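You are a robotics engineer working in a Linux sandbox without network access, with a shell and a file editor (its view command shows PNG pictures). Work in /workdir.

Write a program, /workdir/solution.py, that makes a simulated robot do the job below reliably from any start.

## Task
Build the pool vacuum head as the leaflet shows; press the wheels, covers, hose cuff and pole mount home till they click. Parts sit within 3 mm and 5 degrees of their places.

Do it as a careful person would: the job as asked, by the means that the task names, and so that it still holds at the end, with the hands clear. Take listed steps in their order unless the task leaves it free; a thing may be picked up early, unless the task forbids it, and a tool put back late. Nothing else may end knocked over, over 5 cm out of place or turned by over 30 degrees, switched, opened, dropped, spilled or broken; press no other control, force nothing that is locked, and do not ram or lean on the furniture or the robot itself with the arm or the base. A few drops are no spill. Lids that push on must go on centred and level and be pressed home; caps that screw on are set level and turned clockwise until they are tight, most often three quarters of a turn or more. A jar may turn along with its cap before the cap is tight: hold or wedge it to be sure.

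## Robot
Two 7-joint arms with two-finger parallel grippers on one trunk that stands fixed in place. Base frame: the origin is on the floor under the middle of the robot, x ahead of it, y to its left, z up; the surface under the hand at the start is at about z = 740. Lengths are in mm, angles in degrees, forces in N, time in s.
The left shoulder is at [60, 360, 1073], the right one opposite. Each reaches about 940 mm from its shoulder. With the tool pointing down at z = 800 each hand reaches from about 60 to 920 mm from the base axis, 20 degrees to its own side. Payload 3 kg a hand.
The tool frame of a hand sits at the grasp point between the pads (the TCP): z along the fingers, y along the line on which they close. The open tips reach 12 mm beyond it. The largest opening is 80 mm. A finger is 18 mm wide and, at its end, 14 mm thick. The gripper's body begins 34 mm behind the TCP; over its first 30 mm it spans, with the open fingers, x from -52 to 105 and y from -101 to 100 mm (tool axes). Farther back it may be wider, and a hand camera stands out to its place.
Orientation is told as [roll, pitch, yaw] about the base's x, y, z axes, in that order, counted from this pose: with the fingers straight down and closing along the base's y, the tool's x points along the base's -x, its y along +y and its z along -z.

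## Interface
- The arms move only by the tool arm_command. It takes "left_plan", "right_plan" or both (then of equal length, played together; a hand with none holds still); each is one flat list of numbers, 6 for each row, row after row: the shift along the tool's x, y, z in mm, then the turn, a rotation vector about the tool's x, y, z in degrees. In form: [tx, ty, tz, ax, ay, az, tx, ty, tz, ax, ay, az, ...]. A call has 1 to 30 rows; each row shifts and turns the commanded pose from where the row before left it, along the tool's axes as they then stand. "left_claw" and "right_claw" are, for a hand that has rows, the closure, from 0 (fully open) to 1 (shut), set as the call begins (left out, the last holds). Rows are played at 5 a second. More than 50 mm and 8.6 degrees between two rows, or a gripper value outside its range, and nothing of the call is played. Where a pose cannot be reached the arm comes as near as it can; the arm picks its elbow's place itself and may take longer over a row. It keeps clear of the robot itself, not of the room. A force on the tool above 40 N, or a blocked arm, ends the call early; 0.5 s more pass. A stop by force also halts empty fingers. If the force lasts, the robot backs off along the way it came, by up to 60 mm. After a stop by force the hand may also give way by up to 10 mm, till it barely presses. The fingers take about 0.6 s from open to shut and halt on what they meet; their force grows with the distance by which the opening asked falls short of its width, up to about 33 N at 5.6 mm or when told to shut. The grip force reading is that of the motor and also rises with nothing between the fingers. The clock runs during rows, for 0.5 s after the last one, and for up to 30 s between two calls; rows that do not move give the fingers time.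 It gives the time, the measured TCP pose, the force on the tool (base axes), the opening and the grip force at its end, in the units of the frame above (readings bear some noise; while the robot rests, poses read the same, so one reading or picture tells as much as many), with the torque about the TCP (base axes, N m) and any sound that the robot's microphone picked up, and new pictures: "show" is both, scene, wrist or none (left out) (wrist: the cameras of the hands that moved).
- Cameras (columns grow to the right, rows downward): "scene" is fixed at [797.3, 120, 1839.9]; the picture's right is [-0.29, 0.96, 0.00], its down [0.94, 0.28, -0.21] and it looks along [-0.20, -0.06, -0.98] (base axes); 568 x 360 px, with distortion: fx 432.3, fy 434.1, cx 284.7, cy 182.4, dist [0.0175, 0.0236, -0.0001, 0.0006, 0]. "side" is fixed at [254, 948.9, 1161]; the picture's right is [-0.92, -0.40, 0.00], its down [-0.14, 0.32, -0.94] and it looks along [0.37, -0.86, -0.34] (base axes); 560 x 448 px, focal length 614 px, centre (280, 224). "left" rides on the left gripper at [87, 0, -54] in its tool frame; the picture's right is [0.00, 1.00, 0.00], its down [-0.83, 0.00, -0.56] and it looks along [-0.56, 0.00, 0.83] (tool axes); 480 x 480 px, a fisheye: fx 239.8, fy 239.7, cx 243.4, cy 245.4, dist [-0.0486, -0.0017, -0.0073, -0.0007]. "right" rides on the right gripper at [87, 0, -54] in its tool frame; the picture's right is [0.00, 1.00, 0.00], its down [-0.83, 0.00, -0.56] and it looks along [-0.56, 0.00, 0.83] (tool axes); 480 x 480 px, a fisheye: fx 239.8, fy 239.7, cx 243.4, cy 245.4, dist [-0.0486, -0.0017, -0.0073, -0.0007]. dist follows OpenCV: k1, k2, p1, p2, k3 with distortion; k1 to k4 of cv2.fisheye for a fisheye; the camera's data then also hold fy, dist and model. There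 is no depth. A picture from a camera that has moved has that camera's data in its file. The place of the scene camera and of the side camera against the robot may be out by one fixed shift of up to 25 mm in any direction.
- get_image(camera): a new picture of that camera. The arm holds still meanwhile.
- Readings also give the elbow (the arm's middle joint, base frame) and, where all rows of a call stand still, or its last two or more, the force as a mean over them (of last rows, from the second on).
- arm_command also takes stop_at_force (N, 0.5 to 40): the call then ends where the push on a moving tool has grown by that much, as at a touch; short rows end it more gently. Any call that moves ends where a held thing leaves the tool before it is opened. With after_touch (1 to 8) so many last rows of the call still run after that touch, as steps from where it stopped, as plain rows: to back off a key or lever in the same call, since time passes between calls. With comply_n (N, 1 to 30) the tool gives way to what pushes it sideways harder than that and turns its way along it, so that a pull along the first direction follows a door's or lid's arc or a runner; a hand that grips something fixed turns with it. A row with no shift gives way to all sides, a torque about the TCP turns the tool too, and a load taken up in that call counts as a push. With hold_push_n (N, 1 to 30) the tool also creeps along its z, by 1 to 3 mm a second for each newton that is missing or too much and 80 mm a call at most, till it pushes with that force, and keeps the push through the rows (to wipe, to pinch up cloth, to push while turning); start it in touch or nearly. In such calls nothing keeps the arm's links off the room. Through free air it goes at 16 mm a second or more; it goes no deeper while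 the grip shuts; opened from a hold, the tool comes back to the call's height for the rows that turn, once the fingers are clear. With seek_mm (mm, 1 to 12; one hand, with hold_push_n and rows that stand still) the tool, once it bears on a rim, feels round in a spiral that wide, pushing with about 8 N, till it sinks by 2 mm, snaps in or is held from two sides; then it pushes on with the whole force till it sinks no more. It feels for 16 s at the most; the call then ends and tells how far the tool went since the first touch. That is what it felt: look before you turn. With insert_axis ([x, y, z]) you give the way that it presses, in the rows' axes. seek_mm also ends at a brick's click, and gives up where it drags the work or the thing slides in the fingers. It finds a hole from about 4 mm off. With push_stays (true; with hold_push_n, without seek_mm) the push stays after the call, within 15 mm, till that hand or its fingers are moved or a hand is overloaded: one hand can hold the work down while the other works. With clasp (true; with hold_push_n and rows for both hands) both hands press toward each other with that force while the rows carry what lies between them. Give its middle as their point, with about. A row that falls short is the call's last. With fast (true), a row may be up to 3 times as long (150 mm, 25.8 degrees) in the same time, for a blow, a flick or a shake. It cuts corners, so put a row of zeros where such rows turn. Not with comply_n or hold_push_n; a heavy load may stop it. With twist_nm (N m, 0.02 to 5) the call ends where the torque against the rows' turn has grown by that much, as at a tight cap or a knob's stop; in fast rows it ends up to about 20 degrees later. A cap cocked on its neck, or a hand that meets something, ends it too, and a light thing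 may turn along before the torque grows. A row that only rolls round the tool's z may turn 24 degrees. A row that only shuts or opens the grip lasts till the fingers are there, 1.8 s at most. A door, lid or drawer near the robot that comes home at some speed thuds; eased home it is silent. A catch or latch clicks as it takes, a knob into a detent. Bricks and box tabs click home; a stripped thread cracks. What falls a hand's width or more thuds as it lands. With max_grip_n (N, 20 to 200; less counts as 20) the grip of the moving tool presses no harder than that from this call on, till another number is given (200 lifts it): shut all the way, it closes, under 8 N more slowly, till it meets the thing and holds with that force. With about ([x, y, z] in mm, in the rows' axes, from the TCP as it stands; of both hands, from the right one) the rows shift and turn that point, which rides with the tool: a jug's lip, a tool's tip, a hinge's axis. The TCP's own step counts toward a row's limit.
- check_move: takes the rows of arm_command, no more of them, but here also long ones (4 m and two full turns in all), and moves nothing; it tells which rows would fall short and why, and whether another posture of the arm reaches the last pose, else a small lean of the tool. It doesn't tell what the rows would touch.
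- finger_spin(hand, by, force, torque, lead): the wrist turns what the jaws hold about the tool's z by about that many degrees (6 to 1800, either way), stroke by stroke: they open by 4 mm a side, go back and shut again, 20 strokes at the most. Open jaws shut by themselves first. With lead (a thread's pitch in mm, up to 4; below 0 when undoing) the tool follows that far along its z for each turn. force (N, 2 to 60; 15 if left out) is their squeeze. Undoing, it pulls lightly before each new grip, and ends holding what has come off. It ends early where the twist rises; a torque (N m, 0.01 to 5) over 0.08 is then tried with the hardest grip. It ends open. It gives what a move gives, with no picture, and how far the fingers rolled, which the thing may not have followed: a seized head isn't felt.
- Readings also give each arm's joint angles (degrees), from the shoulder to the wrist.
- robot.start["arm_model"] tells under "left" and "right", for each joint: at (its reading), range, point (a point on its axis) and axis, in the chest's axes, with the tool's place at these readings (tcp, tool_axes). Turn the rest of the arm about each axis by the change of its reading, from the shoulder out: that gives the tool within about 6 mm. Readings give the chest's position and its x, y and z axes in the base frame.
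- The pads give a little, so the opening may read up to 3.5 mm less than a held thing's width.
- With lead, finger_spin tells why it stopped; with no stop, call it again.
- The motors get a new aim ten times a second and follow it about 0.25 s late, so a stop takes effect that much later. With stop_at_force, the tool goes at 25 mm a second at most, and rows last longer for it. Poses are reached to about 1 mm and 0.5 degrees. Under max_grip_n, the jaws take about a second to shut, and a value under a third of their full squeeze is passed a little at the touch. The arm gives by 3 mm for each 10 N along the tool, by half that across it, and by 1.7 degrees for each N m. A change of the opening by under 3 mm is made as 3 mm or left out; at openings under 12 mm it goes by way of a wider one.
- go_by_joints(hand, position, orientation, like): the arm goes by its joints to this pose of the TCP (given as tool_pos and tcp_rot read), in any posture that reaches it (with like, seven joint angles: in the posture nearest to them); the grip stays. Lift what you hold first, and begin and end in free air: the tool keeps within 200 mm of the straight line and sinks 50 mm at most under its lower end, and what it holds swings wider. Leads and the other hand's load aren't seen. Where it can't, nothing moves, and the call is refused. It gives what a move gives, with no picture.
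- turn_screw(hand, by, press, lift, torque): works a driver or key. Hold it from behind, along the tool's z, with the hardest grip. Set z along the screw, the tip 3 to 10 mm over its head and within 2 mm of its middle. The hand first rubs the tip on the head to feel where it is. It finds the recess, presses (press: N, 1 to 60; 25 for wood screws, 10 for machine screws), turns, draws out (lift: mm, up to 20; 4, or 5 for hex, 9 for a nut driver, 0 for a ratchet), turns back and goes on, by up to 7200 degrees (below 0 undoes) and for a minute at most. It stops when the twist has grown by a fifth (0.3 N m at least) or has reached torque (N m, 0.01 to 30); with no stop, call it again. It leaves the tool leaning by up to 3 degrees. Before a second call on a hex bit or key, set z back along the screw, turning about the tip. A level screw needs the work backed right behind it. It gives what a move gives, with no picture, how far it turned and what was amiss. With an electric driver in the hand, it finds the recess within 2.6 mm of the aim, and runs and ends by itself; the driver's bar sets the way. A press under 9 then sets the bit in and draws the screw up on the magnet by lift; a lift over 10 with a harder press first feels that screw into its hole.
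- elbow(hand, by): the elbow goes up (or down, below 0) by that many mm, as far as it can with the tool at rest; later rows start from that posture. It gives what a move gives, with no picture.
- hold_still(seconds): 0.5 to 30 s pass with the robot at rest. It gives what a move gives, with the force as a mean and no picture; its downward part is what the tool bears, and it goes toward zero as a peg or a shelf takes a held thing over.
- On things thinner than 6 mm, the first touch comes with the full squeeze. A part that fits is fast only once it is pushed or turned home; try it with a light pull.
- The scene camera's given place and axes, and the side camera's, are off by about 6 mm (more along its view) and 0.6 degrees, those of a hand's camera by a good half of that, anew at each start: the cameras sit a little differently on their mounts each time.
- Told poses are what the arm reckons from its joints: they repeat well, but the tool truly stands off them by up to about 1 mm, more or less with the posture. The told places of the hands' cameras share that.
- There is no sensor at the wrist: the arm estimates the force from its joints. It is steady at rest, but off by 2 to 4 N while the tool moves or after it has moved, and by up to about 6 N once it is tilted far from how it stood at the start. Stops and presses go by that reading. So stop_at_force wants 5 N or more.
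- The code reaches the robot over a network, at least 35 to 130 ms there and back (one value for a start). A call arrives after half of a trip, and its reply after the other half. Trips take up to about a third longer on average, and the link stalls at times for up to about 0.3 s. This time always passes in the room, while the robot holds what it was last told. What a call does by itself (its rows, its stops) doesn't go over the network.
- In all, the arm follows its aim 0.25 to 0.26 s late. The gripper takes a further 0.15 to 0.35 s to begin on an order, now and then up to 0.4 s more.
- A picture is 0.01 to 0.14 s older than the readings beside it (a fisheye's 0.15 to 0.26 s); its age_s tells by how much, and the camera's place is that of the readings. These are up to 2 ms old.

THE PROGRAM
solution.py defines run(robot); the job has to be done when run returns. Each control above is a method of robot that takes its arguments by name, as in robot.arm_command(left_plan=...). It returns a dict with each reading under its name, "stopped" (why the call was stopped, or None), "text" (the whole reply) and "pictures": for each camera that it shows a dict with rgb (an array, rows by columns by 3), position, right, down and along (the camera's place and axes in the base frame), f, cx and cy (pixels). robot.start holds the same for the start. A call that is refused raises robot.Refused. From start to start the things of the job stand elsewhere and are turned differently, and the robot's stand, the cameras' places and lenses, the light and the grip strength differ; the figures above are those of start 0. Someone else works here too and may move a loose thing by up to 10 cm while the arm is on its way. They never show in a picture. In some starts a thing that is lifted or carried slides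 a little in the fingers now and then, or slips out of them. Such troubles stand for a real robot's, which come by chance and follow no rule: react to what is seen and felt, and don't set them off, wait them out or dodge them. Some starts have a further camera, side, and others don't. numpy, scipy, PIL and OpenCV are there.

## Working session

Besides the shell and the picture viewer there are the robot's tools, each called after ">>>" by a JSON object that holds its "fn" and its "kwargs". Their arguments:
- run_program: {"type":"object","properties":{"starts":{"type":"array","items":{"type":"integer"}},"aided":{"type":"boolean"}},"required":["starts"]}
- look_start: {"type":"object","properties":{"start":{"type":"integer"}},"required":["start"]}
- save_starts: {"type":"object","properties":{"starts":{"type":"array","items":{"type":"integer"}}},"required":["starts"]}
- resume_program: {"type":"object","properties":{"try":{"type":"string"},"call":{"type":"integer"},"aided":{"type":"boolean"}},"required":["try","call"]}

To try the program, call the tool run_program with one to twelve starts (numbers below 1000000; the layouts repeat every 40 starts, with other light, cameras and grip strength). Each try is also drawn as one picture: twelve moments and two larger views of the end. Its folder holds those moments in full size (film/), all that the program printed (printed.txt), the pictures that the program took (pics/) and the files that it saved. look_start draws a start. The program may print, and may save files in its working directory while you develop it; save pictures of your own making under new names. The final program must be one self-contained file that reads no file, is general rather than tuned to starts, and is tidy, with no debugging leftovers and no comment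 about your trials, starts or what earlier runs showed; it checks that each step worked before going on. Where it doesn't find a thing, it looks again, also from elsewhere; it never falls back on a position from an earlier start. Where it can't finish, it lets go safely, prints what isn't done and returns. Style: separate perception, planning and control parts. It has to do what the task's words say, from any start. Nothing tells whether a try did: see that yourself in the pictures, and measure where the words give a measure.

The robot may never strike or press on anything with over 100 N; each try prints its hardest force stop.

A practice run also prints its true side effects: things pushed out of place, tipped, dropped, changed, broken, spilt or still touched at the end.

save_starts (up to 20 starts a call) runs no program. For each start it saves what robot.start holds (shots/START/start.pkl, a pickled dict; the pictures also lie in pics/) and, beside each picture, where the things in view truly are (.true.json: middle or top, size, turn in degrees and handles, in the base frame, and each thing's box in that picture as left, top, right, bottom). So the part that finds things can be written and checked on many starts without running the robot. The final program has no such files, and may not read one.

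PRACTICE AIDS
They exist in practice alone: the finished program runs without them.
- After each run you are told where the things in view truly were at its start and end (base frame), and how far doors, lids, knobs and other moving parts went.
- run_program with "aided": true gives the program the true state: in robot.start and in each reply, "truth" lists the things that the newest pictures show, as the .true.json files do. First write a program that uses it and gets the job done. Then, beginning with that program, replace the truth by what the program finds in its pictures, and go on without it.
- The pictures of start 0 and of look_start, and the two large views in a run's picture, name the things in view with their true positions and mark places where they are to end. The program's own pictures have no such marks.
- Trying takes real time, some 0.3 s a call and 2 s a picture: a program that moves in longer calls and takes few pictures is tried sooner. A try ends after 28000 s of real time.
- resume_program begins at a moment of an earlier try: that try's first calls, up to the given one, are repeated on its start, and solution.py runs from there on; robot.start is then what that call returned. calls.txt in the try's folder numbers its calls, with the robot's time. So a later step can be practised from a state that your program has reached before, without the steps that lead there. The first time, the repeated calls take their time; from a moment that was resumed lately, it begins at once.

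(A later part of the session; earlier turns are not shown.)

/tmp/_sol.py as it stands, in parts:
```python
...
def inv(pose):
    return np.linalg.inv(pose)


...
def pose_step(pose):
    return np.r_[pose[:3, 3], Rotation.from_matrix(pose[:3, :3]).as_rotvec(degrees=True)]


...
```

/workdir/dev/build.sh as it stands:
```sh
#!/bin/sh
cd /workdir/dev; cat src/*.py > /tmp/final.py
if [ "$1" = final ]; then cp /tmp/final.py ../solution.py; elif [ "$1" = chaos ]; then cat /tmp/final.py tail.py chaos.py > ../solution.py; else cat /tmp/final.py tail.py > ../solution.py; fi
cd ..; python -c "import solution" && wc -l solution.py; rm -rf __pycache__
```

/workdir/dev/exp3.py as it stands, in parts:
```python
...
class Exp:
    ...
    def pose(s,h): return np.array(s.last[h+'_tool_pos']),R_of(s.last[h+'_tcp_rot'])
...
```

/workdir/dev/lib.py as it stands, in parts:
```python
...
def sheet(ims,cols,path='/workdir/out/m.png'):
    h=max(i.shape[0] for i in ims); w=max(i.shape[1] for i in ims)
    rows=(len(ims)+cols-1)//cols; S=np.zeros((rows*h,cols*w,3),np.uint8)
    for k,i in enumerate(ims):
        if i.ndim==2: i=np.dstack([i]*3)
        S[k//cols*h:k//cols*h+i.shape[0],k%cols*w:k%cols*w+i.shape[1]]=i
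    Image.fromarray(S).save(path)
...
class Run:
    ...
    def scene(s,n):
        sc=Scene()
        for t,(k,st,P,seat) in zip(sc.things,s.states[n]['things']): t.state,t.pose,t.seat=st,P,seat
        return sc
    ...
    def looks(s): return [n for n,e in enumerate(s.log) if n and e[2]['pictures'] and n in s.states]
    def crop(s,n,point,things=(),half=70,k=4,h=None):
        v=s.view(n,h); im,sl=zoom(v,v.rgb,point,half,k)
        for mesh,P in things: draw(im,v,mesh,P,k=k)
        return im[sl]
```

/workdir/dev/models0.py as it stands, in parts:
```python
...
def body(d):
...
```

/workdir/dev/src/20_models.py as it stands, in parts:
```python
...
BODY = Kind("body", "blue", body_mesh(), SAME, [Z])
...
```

```bash
cd /workdir/dev; ./build.sh; cat show.sh; cat lib.py; ls /workdir/runs | tail -15; ./show.sh 023_start126 225 260 200
```

```text
2197 solution.py
#!/bin/sh
# show.sh folder from to
awk -v a=$2 -v b=$3 '{n=substr($2,2)+0} n>=a && n<=b' /workdir/runs/$1/trace.txt | cut -c8-${4:-190} | uniq
import glob,pickle,json,time,sys,os
src=''.join(open(f).read() for f in sorted(glob.glob('/workdir/dev/src/*.py')))
open('/tmp/_sol.py','w').write(src)
exec(compile(src,'/tmp/_sol.py','exec'))
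from PIL import Image
def survey_of(n): return pickle.load(open(f'/workdir/runs/008_start{n}/survey.pkl','rb'))
def truth_of(n):
    out={}
    for f in glob.glob(f'/workdir/shots/{n%40}/pics/*.true.json'):
        d=json.load(open(f)); d=d['things'] if isinstance(d,dict) and 'things' in d else d
        for t in d: out[(t['name'],tuple(t['centre']))]=t
    return list(out.values())
def sheet(ims,cols,path='/workdir/out/m.png'):
    h=max(i.shape[0] for i in ims); w=max(i.shape[1] for i in ims)
    rows=(len(ims)+cols-1)//cols; S=np.zeros((rows*h,cols*w,3),np.uint8)
    for k,i in enumerate(ims):
        if i.ndim==2: i=np.dstack([i]*3)
        S[k//cols*h:k//cols*h+i.shape[0],k%cols*w:k%cols*w+i.shape[1]]=i
    Image.fromarray(S).save(path)
def draw(im,view,mesh,pose,col=(255,0,0),k=1):
    s=EdgeScan(view,mesh,pose,1)
    for p in s.pixels:
        cv2.circle(im,(int(round(((p[0]+.5)*k-.5)*8)),int(round(((p[1]+.5)*k-.5)*8))),2,col,-1,cv2.LINE_AA,3)
MT={'left':step_pose(np.array([-0.91,-3.57,-7.94,-0.27,0.34,0.21])),'right':step_pose(np.array([1.6,1.68,2.8,-0.03,-0.19,0.1]))}
def tool_of(r,h): 
    T=shift(*r[h+'_tool_pos']); T[:3,:3]=Rotation.from_euler('xyz',r[h+'_tcp_rot'],degrees=True).as_matrix()@TOOL_DOWN[:3,:3]; return T
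def view_of(h,r,mount=np.eye(4)): return View(r['pictures'][h],mount,[(own_hand_mesh(r[h+'_finger_gap']),tool_of(r,h))])
def paint(v):
    cols={'blue':(0,0,255),'yellow':(255,255,0),'brown':(160,80,0),'white':(255,255,255),'grey':(0,200,0),'black':(255,0,0)}
    return np.clip(sum(v.colours[c][...,None]*np.array(cols[c]) for c in cols),0,255).astype(np.uint8)
STARTS=[4, 6, 20, 22, 29, 36, 37, 39, 0, 17, 11,3]
NAMES={'vacuum head body':BODY,'ballast weight':WEIGHT,'wheel':WHEEL,'weight cover':COVER,'hose cuff':CUFF,'pole mount':POLE_MOUNT,'wheel holder':HOLDER,'leaflet':LEAFLET}
def true_pose(t):
    k=NAMES[t['name']]; c=t['centre']; R=turn(Z,t['yaw'])
    if k in (BODY,HOLDER,LEAFLET): return shift(c[0],c[1],740)@R
    if k is CUFF: return shift(*c)@R@turn(Y,94)
    if k is POLE_MOUNT: return shift(*c)@R@turn(X,89)
    return shift(*c)@R
def err_of(thing,truth):
    c=[t for t in truth if NAMES[t['name']] is thing.kind]
    if not c: return None
    t=min(c,key=lambda t:np.linalg.norm(true_pose(t)[:3,3]-thing.pose[:3,3])); P=true_pose(t)
    Q=thing.kind.nearest_twin(thing.pose,P)
    return np.round(Q[:3,3]-P[:3,3],1), round(gap_between(P,Q)[1],1), t.get('tilt')
def log_of(folder):
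    out=[]; f=open(f'/workdir/runs/{folder}/log.pkl','rb')
    while True:
        try: e=pickle.load(f)
        except Exception: break
        if isinstance(e[2],str): continue
        out.append(e)
    return out
def reply_of(log,n):
    r=dict(log[n][2]); r['pictures']={h:dict(p,rgb=cv2.imdecode(p['rgb'],1)) for h,p in r['pictures'].items()}; return r
def zoom(view,rgb,point,half=70,k=4):
    c=np.rint(view.project(np.asarray(point,float))).astype(int); x0,y0=np.clip(c-half,0,480-2*half)
    return cv2.resize(rgb,None,fx=k,fy=k,interpolation=cv2.INTER_CUBIC),(slice(y0*k,(y0+2*half)*k),slice(x0*k,(x0+2*half)*k))
KIND={k.name:k for k in LEAFLET_ORDER+[BODY,HOLDER,LEAFLET]}
class Run:
    def __init__(s,folder):
        s.log=log_of(folder); p=f'/workdir/runs/{folder}/states.pkl'
        s.states=pickle.load(open(p,'rb')) if os.path.exists(p) else {n-1:e[3] for n,e in enumerate(s.log) if len(e)>3}
        s.mounts=s.states[max(s.states)]['mounts']
    def scene(s,n):
        sc=Scene()
        for t,(k,st,P,seat) in zip(sc.things,s.states[n]['things']): t.state,t.pose,t.seat=st,P,seat
        return sc
    def reply(s,n): return reply_of(s.log,n)
    def view(s,n,h=None):
        r=s.reply(n); h=h or next(iter(r['pictures'])); o=OTHER[h]
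        v=View(r['pictures'][h],s.mounts[h],[(own_hand_mesh(r[h+'_finger_gap']),tool_of(r,h)),(boxes_mesh(hand_boxes(r[o+'_finger_gap'])),tool_of(r,o))])
        v.rgb=r['pictures'][h]['rgb']; v.hand=h; v.tool=tool_of(r,h); return v
    def looks(s): return [n for n,e in enumerate(s.log) if n and e[2]['pictures'] and n in s.states]
    def crop(s,n,point,things=(),half=70,k=4,h=None):
        v=s.view(n,h); im,sl=zoom(v,v.rgb,point,half,k)
        for mesh,P in things: draw(im,v,mesh,P,k=k)
        return im[sl]
021_start7
022_start28
022_start33
023_start120
023_start121
023_start122
023_start123
023_start124
023_start125
023_start126
023_start127
023_start128
023_start129
023_start130
023_start131
#227    closed left 480.9 40.5 760.2  w 18 lean 0 gap 17.6 off 0.1 0.0 -0.5 -0.0 0.2 0.0
#228 INSERT left seat 1 cost 1.0 lean 0
#230    hold True 0.1 -0.5 -0.2 -0.0 -0.3 0.0  sup 0.77 0.77
#230    follow body 1 True q0.73 723.7 113.8 740.1 d -0.5 -0.1 0.2 0.1deg 
#232    hold True 0.7 -0.5 -0.5 0.0 -0.2 -0.0  sup 0.65 0.55
#232    follow body 1 True q0.67 723.7 114.2 740.2 d 0.1 0.3 0.1 0.1deg 
#234    glide left STOP {'pace': 1.0, 'touch': 6} to goal 0.5 -0.4 -8.8 part in body -68.4 33.2 26.9
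#236    hold True 0.9 -0.6 -0.8 0.0 -0.1 -0.1 SLID sup 0.69 0.70
#236    follow body 1 True q0.69 723.9 114.2 740.1 d 0.2 0.0 -0.1 0.0deg 
#237    glide left ran {'pace': 1.5, 'touch': 6} to goal -0.1 -0.3 0.1 part in body -68.3 33.8 29.7
#238    glide left STOP {'pace': 1.0, 'touch': 6} to goal 0.1 -0.2 -7.8 part in body -68.3 33.5 25.9
#240    hold True -0.7 -0.4 0.6 0.0 -0.0 0.1 SLID sup 0.66 0.69
#240    follow body 1 True q0.69 723.3 114.0 740.2 d -0.6 -0.2 0.1 0.1deg 
#241    glide left ran {'pace': 1.5, 'touch': 6} to goal 0.6 -0.2 -0.8 part in body -67.1 34.1 32.0
#242    glide left STOP {'pace': 1.0, 'touch': 6} to goal -0.4 -0.0 -9.1 part in body -67.2 35.1 27.2
#244    hold True 0.8 -0.4 -0.6 -0.0 0.2 0.0 SLID sup 0.68 0.70
#244    follow body 1 True q0.68 723.4 114.1 740.3 d 0.1 0.1 0.1 0.0deg 
#245    glide left ran {'pace': 1.5, 'touch': 6} to goal 0.2 -0.1 0.4 part in body -69.1 32.5 29.1
#246    glide left STOP {'pace': 1.0, 'touch': 6} to goal -0.0 -0.2 -8.4 part in body -69.2 32.7 26.5
#248    hold True -0.3 -0.5 0.0 0.0 -0.1 -0.0 SLID sup 0.64 0.61
#248    follow body 1 True q0.67 723.3 114.1 740.2 d -0.1 0.0 -0.1 0.0deg 
#249    glide left ran {'pace': 1.5, 'touch': 6} to goal 0.6 -1.0 0.6 part in body -68.0 32.0 29.3
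#250    glide left STOP {'pace': 1.0, 'touch': 6} to goal -0.0 -0.3 -8.5 part in body -67.4 32.7 26.6
#252    hold True 0.2 -0.4 -0.2 0.0 0.1 0.0 SLID sup 0.69 0.72
#252    follow body 1 True q0.67 723.3 114.3 740.0 d 0.0 0.1 -0.2 0.0deg 
#253    glide left ran {'pace': 1.5, 'touch': 6} to goal 0.6 -0.5 0.3 part in body -69.5 34.0 29.4
#254    glide left STOP {'pace': 1.0, 'touch': 6} to goal 0.2 -0.1 -8.2 part in body -69.1 34.5 26.4
#254 SETBACK the weight would not go in
#255 SETDOWN left
#259    glide left STOP {'pace': 1.5, 'touch': 6} to goal -0.2 -0.2 -11.4 part in body 148.3 -223.8 8.1
```

```bash
cd /workdir/dev; cat > /tmp/v.py <<'E'
exec(open('/workdir/dev/lib.py').read())
ims=[]
for f,ns in (('023_start126',(232,240,252)),('023_start130',None)):
    R=Run(f)
    if ns is None: ns=[n for n in R.looks() if 249<=n<=271][:3]
    for n in ns:
        sc=R.scene(n+1 if n+1 in R.states else n); h=[t for t in sc.things if t.state=='held'][0]
        ims.append(R.crop(n,h.pose[:3,3],[(h.kind.mesh,h.pose),(BODY.mesh,sc.body.pose)],half=65,k=4))
        print(f,n,np.round(pose_step(inv(sc.body.pose)@h.pose),1))
sheet(ims,3)
E
python /tmp/v.py; ./show.sh 023_start130 243 272 160; ./show.sh 023_start126 260 290 160
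```

```text
023_start126 232 [-6.850e+01  3.330e+01  2.960e+01 -1.000e-01  3.000e-01 -1.799e+02]
023_start126 240 [-67.1  34.1  32.    0.3   0.3 180. ]
023_start126 252 [-6.950e+01  3.400e+01  2.940e+01  3.000e-01  1.000e-01  1.799e+02]
023_start130 249 [-68.4 -33.3  29.6  -0.2   0.1   0.2]
023_start130 253 [-68.3 -34.   32.7  -0.1   0.    0.2]
023_start130 257 [-67.2 -32.7  30.1  -0.2   0.    0. ]
#244    closed left 784.5 16.5 763.5  w 18 lean 14 gap 17.3 off -0.3 0.0 -1.4 0.0 -0.1 0.0
#245 INSERT left seat 0 cost 1.3 lean 15
#247    hold True 0.2 -0.3 -0.2 -0.1 0.1 -0.1  sup 0.76 0.76
#247    follow body 1 True q0.84 664.5 66.4 740.4 d 0.3 -0.5 0.5 0.1deg 
#249    hold True 1.2 -0.0 -0.6 -0.0 0.4 -0.0  sup 0.73 0.76
#249    follow body 1 True q0.78 664.5 66.6 740.5 d -0.1 0.2 0.1 0.1deg 
#251    glide left STOP {'pace': 1.0, 'touch': 6} to goal 0.3 -0.7 -8.1 part in body -68.7 -34.0 26.2
#253    hold True -1.8 -0.2 1.0 0.0 -0.4 -0.1 SLID sup 0.61 0.61
#253    follow body 1 True q0.79 664.7 66.8 740.6 d 0.2 0.1 0.1 0.0deg 
#254    glide left ran {'pace': 1.5, 'touch': 6} to goal 0.2 -0.3 -0.9 part in body -68.3 -34.0 32.7
#255    glide left STOP {'pace': 1.0, 'touch': 6} to goal 0.0 -0.2 -8.9 part in body -68.2 -33.7 27.0
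#257    hold True 0.4 -0.6 -0.1 0.0 0.9 -0.2 SLID sup 0.60 0.61
#257    follow body 1 True q0.79 664.7 66.3 740.5 d -0.0 -0.4 -0.2 0.0deg 
#258    glide left ran {'pace': 1.5, 'touch': 6} to goal -0.0 -0.1 0.2 part in body -67.2 -32.7 30.1
#259    glide left STOP {'pace': 1.0, 'touch': 6} to goal -0.9 -0.4 -6.2 part in body -67.4 -31.9 24.3
#261    hold True 2.0 0.2 -1.2 0.0 5.1 -0.0 SLID sup 0.46 0.78
#261    follow body 1 True q0.75 664.5 66.6 740.5 d -0.1 0.3 0.0 0.1deg 
#262    glide left ran {'pace': 1.5, 'touch': 6} to goal 0.2 -0.4 -0.8 part in body -69.3 -34.9 30.9
#263    glide left STOP {'pace': 1.0, 'touch': 6} to goal -0.4 -0.2 -8.3 part in body -69.1 -34.3 26.4
#265    hold True -0.4 0.1 0.2 0.0 0.0 -0.2 SLID sup 0.73 0.73
#265    follow body 1 True q0.80 664.6 66.5 740.5 d 0.1 -0.1 0.0 0.1deg 
#266    glide left ran {'pace': 1.5, 'touch': 6} to goal -0.5 -0.3 -0.1 part in body -67.4 -34.2 30.5
#267    glide left STOP {'pace': 1.0, 'touch': 6} to goal -0.9 -0.4 -8.8 part in body -67.4 -33.8 26.9
#269    hold True 0.1 0.3 -0.0 -0.0 -0.1 -0.2 SLID sup 0.75 0.75
#269    follow body 1 True q0.80 664.5 66.7 740.7 d -0.1 0.3 0.1 0.1deg 
#270    glide left ran {'pace': 1.5, 'touch': 6} to goal -0.3 -0.6 0.3 part in body -69.6 -32.4 29.5
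#271    glide left STOP {'pace': 1.0, 'touch': 6} to goal -0.7 -0.3 -8.6 part in body -69.3 -32.0 26.7
#271 SETBACK the weight would not go in
#272 SETDOWN left
#261 LOOKFOR weight
#265    find weight 1 thorough ['weight 480 -1 748 up -0.0 -0.0 1.0 q0.67']
#265 PICK weight left cost 1.7
#268    follow weight 1 True q0.77 479.9 -0.6 748.5 d -0.3 0.4 0.1 0.8deg 
#268    follow weight 1 True q0.77 479.9 -0.6 748.5 d -0.0 -0.0 -0.0 0.0deg 
#270    follow weight 1 True q0.68 479.6 -0.8 748.3 d -0.3 -0.2 -0.2 0.3deg 
#270    follow weight 2 True q0.72 479.9 -0.6 748.6 d 0.3 0.1 0.3 0.3deg 
#273    closed left 479.5 -0.1 759.5  w 18 lean 1 gap 17.6 off 0.1 -0.0 0.6 0.0 0.0 0.0
#274 INSERT left seat 1 cost 1.8 lean 0
#276    hold True -0.5 -0.3 0.1 0.0 -0.1 0.1  sup 0.75 0.75
#276    follow body 1 True q0.77 723.0 113.7 740.4 d -0.3 -0.6 0.4 0.2deg 
#278    hold True -0.1 -0.5 -0.7 0.0 -0.0 0.1  sup 0.64 0.63
#278    follow body 1 True q0.76 723.4 113.4 740.6 d 0.3 -0.2 0.2 0.0deg 
#280    glide left ran {'pace': 1.0, 'touch': 6} to goal -0.7 -0.2 -2.7 part in body -68.3 34.4 20.8
#284    follow body 1 True q0.72 723.1 113.4 740.3 d -0.3 -0.0 -0.3 0.1deg 
#284    sits True q0.72 -0.6 -0.8 -1.3 -0.1 -0.6 -0.1
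#284 PICK weight right cost 1.8
#288    follow weight 1 True q0.74 573.6 -83.6 747.9 d -0.1 -0.9 -0.0 0.9deg 
#288    follow weight 1 True q0.74 573.7 -83.7 747.9 d 0.0 -0.0 -0.1 0.4deg 
#290    follow weight 1 True q0.74 573.7 -83.2 748.5 d 0.0 0.5 0.6 0.3deg 
#290    follow weight 2 True q0.73 573.4 -83.2 748.7 d -0.3 0.0 0.2 0.3deg 
```

View /workdir/out/m.png

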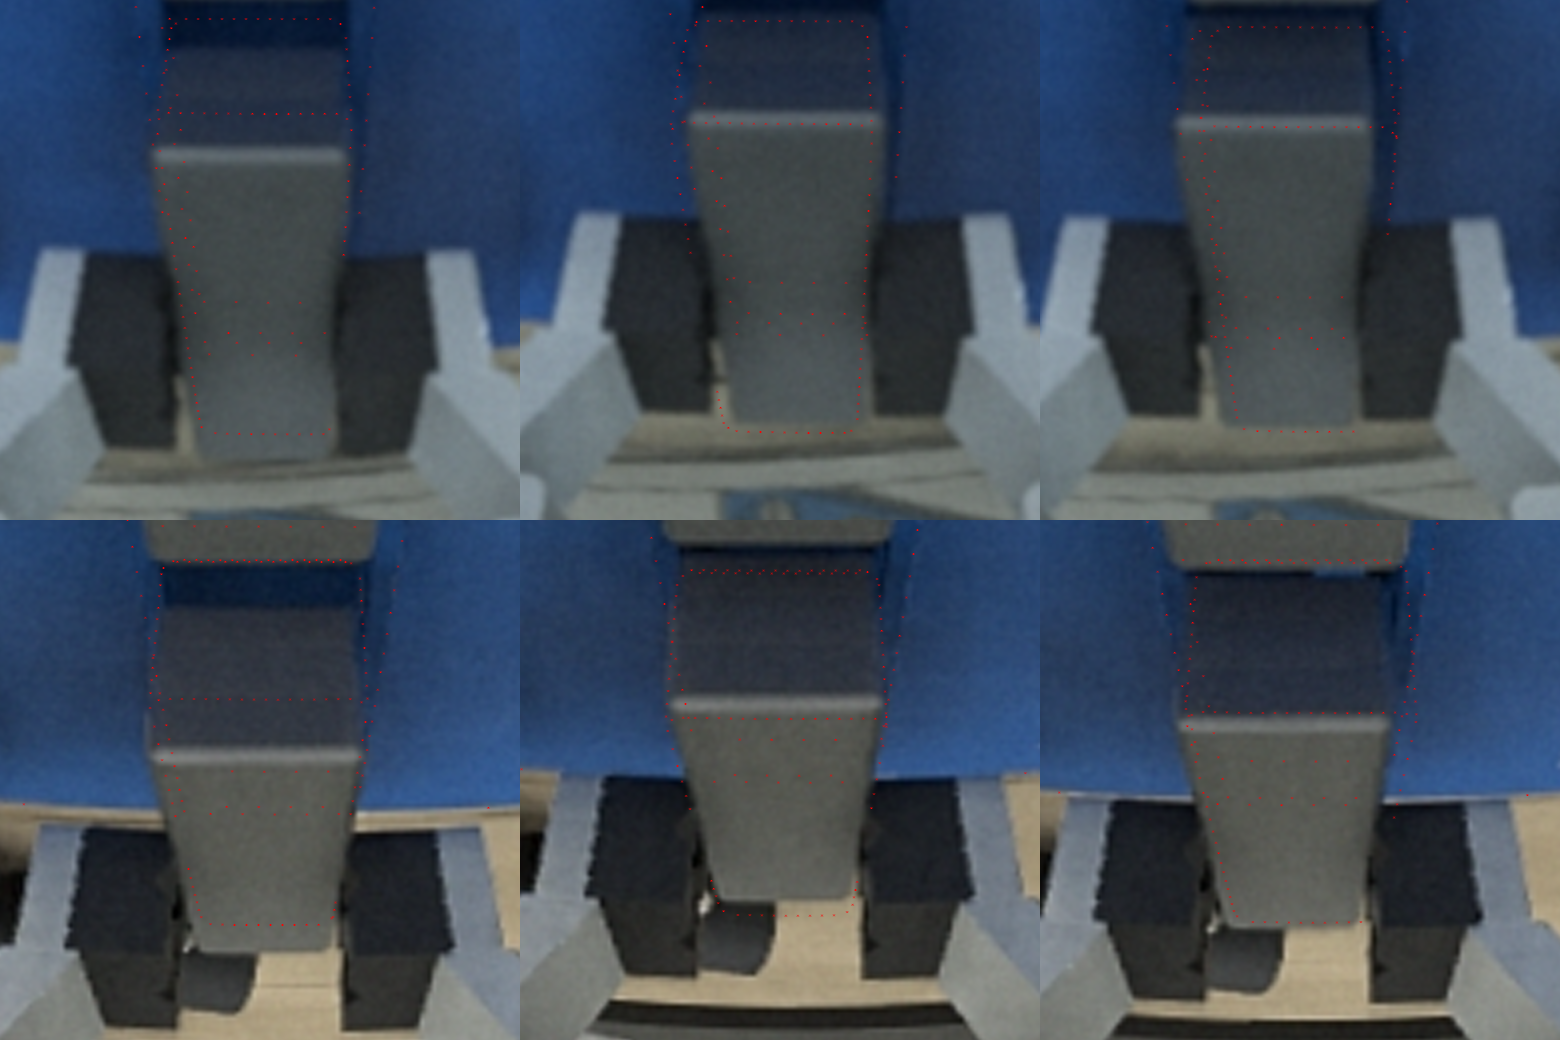

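```bash
cd /workdir/dev; grep -n "def frame" -A8 src/10_geometry.py; grep -n "def raised" -A4 src/10_geometry.py; ./show.sh 023_start126 60 125 170; sed -n 175,215p src/50_control.py
```

```text
41:def frame(origin, x_axis, z_axis):
42-    """The pose with this z axis whose x axis is nearest to the given one."""
43-    z_axis = unit(z_axis)
44-    y_axis = unit(np.cross(z_axis, x_axis))
45-    pose = shift(*origin)
46-    pose[:3, :3] = np.column_stack([np.cross(y_axis, z_axis), y_axis, z_axis])
47-    return pose
48-
49-
82:def raised(pose, height):
83-    return shift(z=height) @ pose
84-
85-
86-def backed(tool, distance):
#60     closed right 460.1 110.2 856.5  w 14 lean 45 gap 13.0 off 0.0 -0.0 0.4 0.0 -0.0 -0.0
#62  INSERT right seat 3 cost 1.0 lean 0
#67     hold True -0.7 0.0 -0.8 0.1 0.0 -0.0  sup 0.81 0.81
#67     follow body 1 True q0.76 723.7 101.4 739.9 d 0.2 0.4 -0.3 0.1deg 
#69     hold True -0.4 -0.2 -1.1 0.1 -0.0 -0.1  sup 0.81 0.83
#69     follow body 1 True q0.77 723.5 101.1 739.9 d -0.2 -0.3 -0.0 0.1deg 
#71     text arm_command ['heard: snap']
#72     glide right ran {'pace': 1.0, 'touch': 6} to goal -0.6 0.2 -0.9 part in body 119.0 46.7 23.5
#75     follow body 1 True q0.78 723.1 104.5 739.8 d -0.4 3.3 -0.1 0.1deg 
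#75     missing wheel seated False 0.97 0.87
#75  PICK wheel left cost 9.3
#79     follow wheel 1 True q0.70 524.8 169.8 755.1 d 1.1 0.4 0.2 0.7deg 
#79     follow wheel 1 True q0.70 524.8 169.7 755.1 d 0.0 -0.0 -0.0 0.1deg 
#81     follow wheel 1 True q0.66 525.0 170.0 755.1 d 0.2 0.2 0.0 0.1deg 
#81     follow wheel 2 True q0.67 524.9 169.9 755.2 d -0.1 -0.0 0.1 0.1deg 
#84     closed left 525.0 169.7 758.8  w 43 lean 0 gap 42.4 off -0.3 -0.0 -0.1 0.0 0.2 0.0
#85  HANDOVER left cost 9.3
#89     hold True -0.2 -0.1 0.2 -0.0 -0.0 -0.0  sup 0.45 0.46 0.46 0.47 0.47 0.47 0.46 0.46 0.28 0.46 0.27 0.32 0.29
#94     closed right 540.2 110.0 856.7  w 14 lean 45 gap 13.0 off 0.2 0.0 0.5 -0.0 0.0 -0.0
#96  INSERT right seat 2 cost 1.1 lean 0
#99     hold True -0.6 -0.1 -0.5 0.2 0.0 -0.1  sup 0.73 0.71
#99     follow body 1 True q0.80 723.3 104.0 739.7 d 0.1 -0.4 -0.1 0.1deg 
#101    hold True -0.5 -0.3 -0.9 0.1 0.0 -0.1  sup 0.82 0.82
#101    follow body 1 True q0.84 723.5 104.1 740.1 d 0.3 0.1 0.4 0.1deg 
#104    glide right ran {'pace': 1.0, 'touch': 6} to goal 0.6 0.2 -0.7 part in body 119.2 -46.6 23.3
#105    text arm_command ['heard: snap']
#105    glide right STOP {'pace': 1.0, 'touch': 22} to goal -0.4 0.2 -23.3 part in body 119.1 -45.5 23.2
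#108    follow body 1 True q0.79 724.3 106.9 739.8 d 0.7 2.8 -0.3 0.3deg 
#108    missing wheel seated False 0.97 0.87
#108 PICK wheel right cost 9.7
#111    follow wheel 1 True q0.72 439.7 239.2 755.0 d 1.0 -0.9 0.3 0.3deg 
#111    follow wheel 1 True q0.72 439.7 239.2 755.0 d -0.0 -0.0 -0.0 0.1deg 
#113    follow wheel 1 True q0.73 439.6 239.3 755.4 d -0.1 0.1 0.5 0.1deg 
#113    follow wheel 2 True q0.73 439.6 238.9 755.7 d 0.1 -0.4 0.3 0.3deg 
#116    closed right 439.4 239.0 759.3  w 43 lean 0 gap 42.8 off -0.1 0.0 -0.1 0.0 -0.2 0.0
#117 HANDOVER right cost 8.7
#123    hold True 0.5 0.1 0.2 0.0 0.4 -0.0  sup 0.52 0.53

class Insertion:
    """The last stretch of a held part's way into its seat, by sight and by touch."""

    OFFSETS = [(0, 0), (0, 0), (1, 1), (-1, -1), (1, -1), (-1, 1)]   # of the tries, from where the seat is seen

    def __init__(self, rig, hand, seat):
        self.rig, self.hand, self.scene, self.hold = rig, hand, rig.scene, rig.holds[hand]
        self.kind, self.clicks = self.hold.thing.kind, rig.clicks
        self.place = self.kind.seats[seat]

    @property
    def seat(self):
        return self.scene.body.pose @ self.place

    @property
    def clicked(self):
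        return self.rig.clicks > self.clicks

    @property
    def height(self):
        """How far the part is above its seat."""
        return self.hold.thing.pose[2, 3] - self.seat[2, 3]

    def tool_for(self, pose):
        """The tool's pose that puts the part where it would be at home if its seat were moved to this pose."""
        home = self.kind.nearest_twin(self.seat, self.hold.thing.pose) @ self.hold.grasp.pose
        return pose @ inv(self.seat) @ home

    def see(self, height=None):
        """Measures the part in the hand and the body under it in one picture."""
        view, = self.rig.look(self.hand)
        self.rig.see_hold(self.hand, [view], height)
        stayed = self.scene.follow(self.scene.body, [view], 4.0)
        self.scene.review(view, but=self.scene.body)
        if not stayed:
            raise Setback("the body is no longer where it was")

    def line_up(self):
        """Comes down to just above the seat's rim, correcting the aim from two pictures."""
        for above in (7, 2.5):
```

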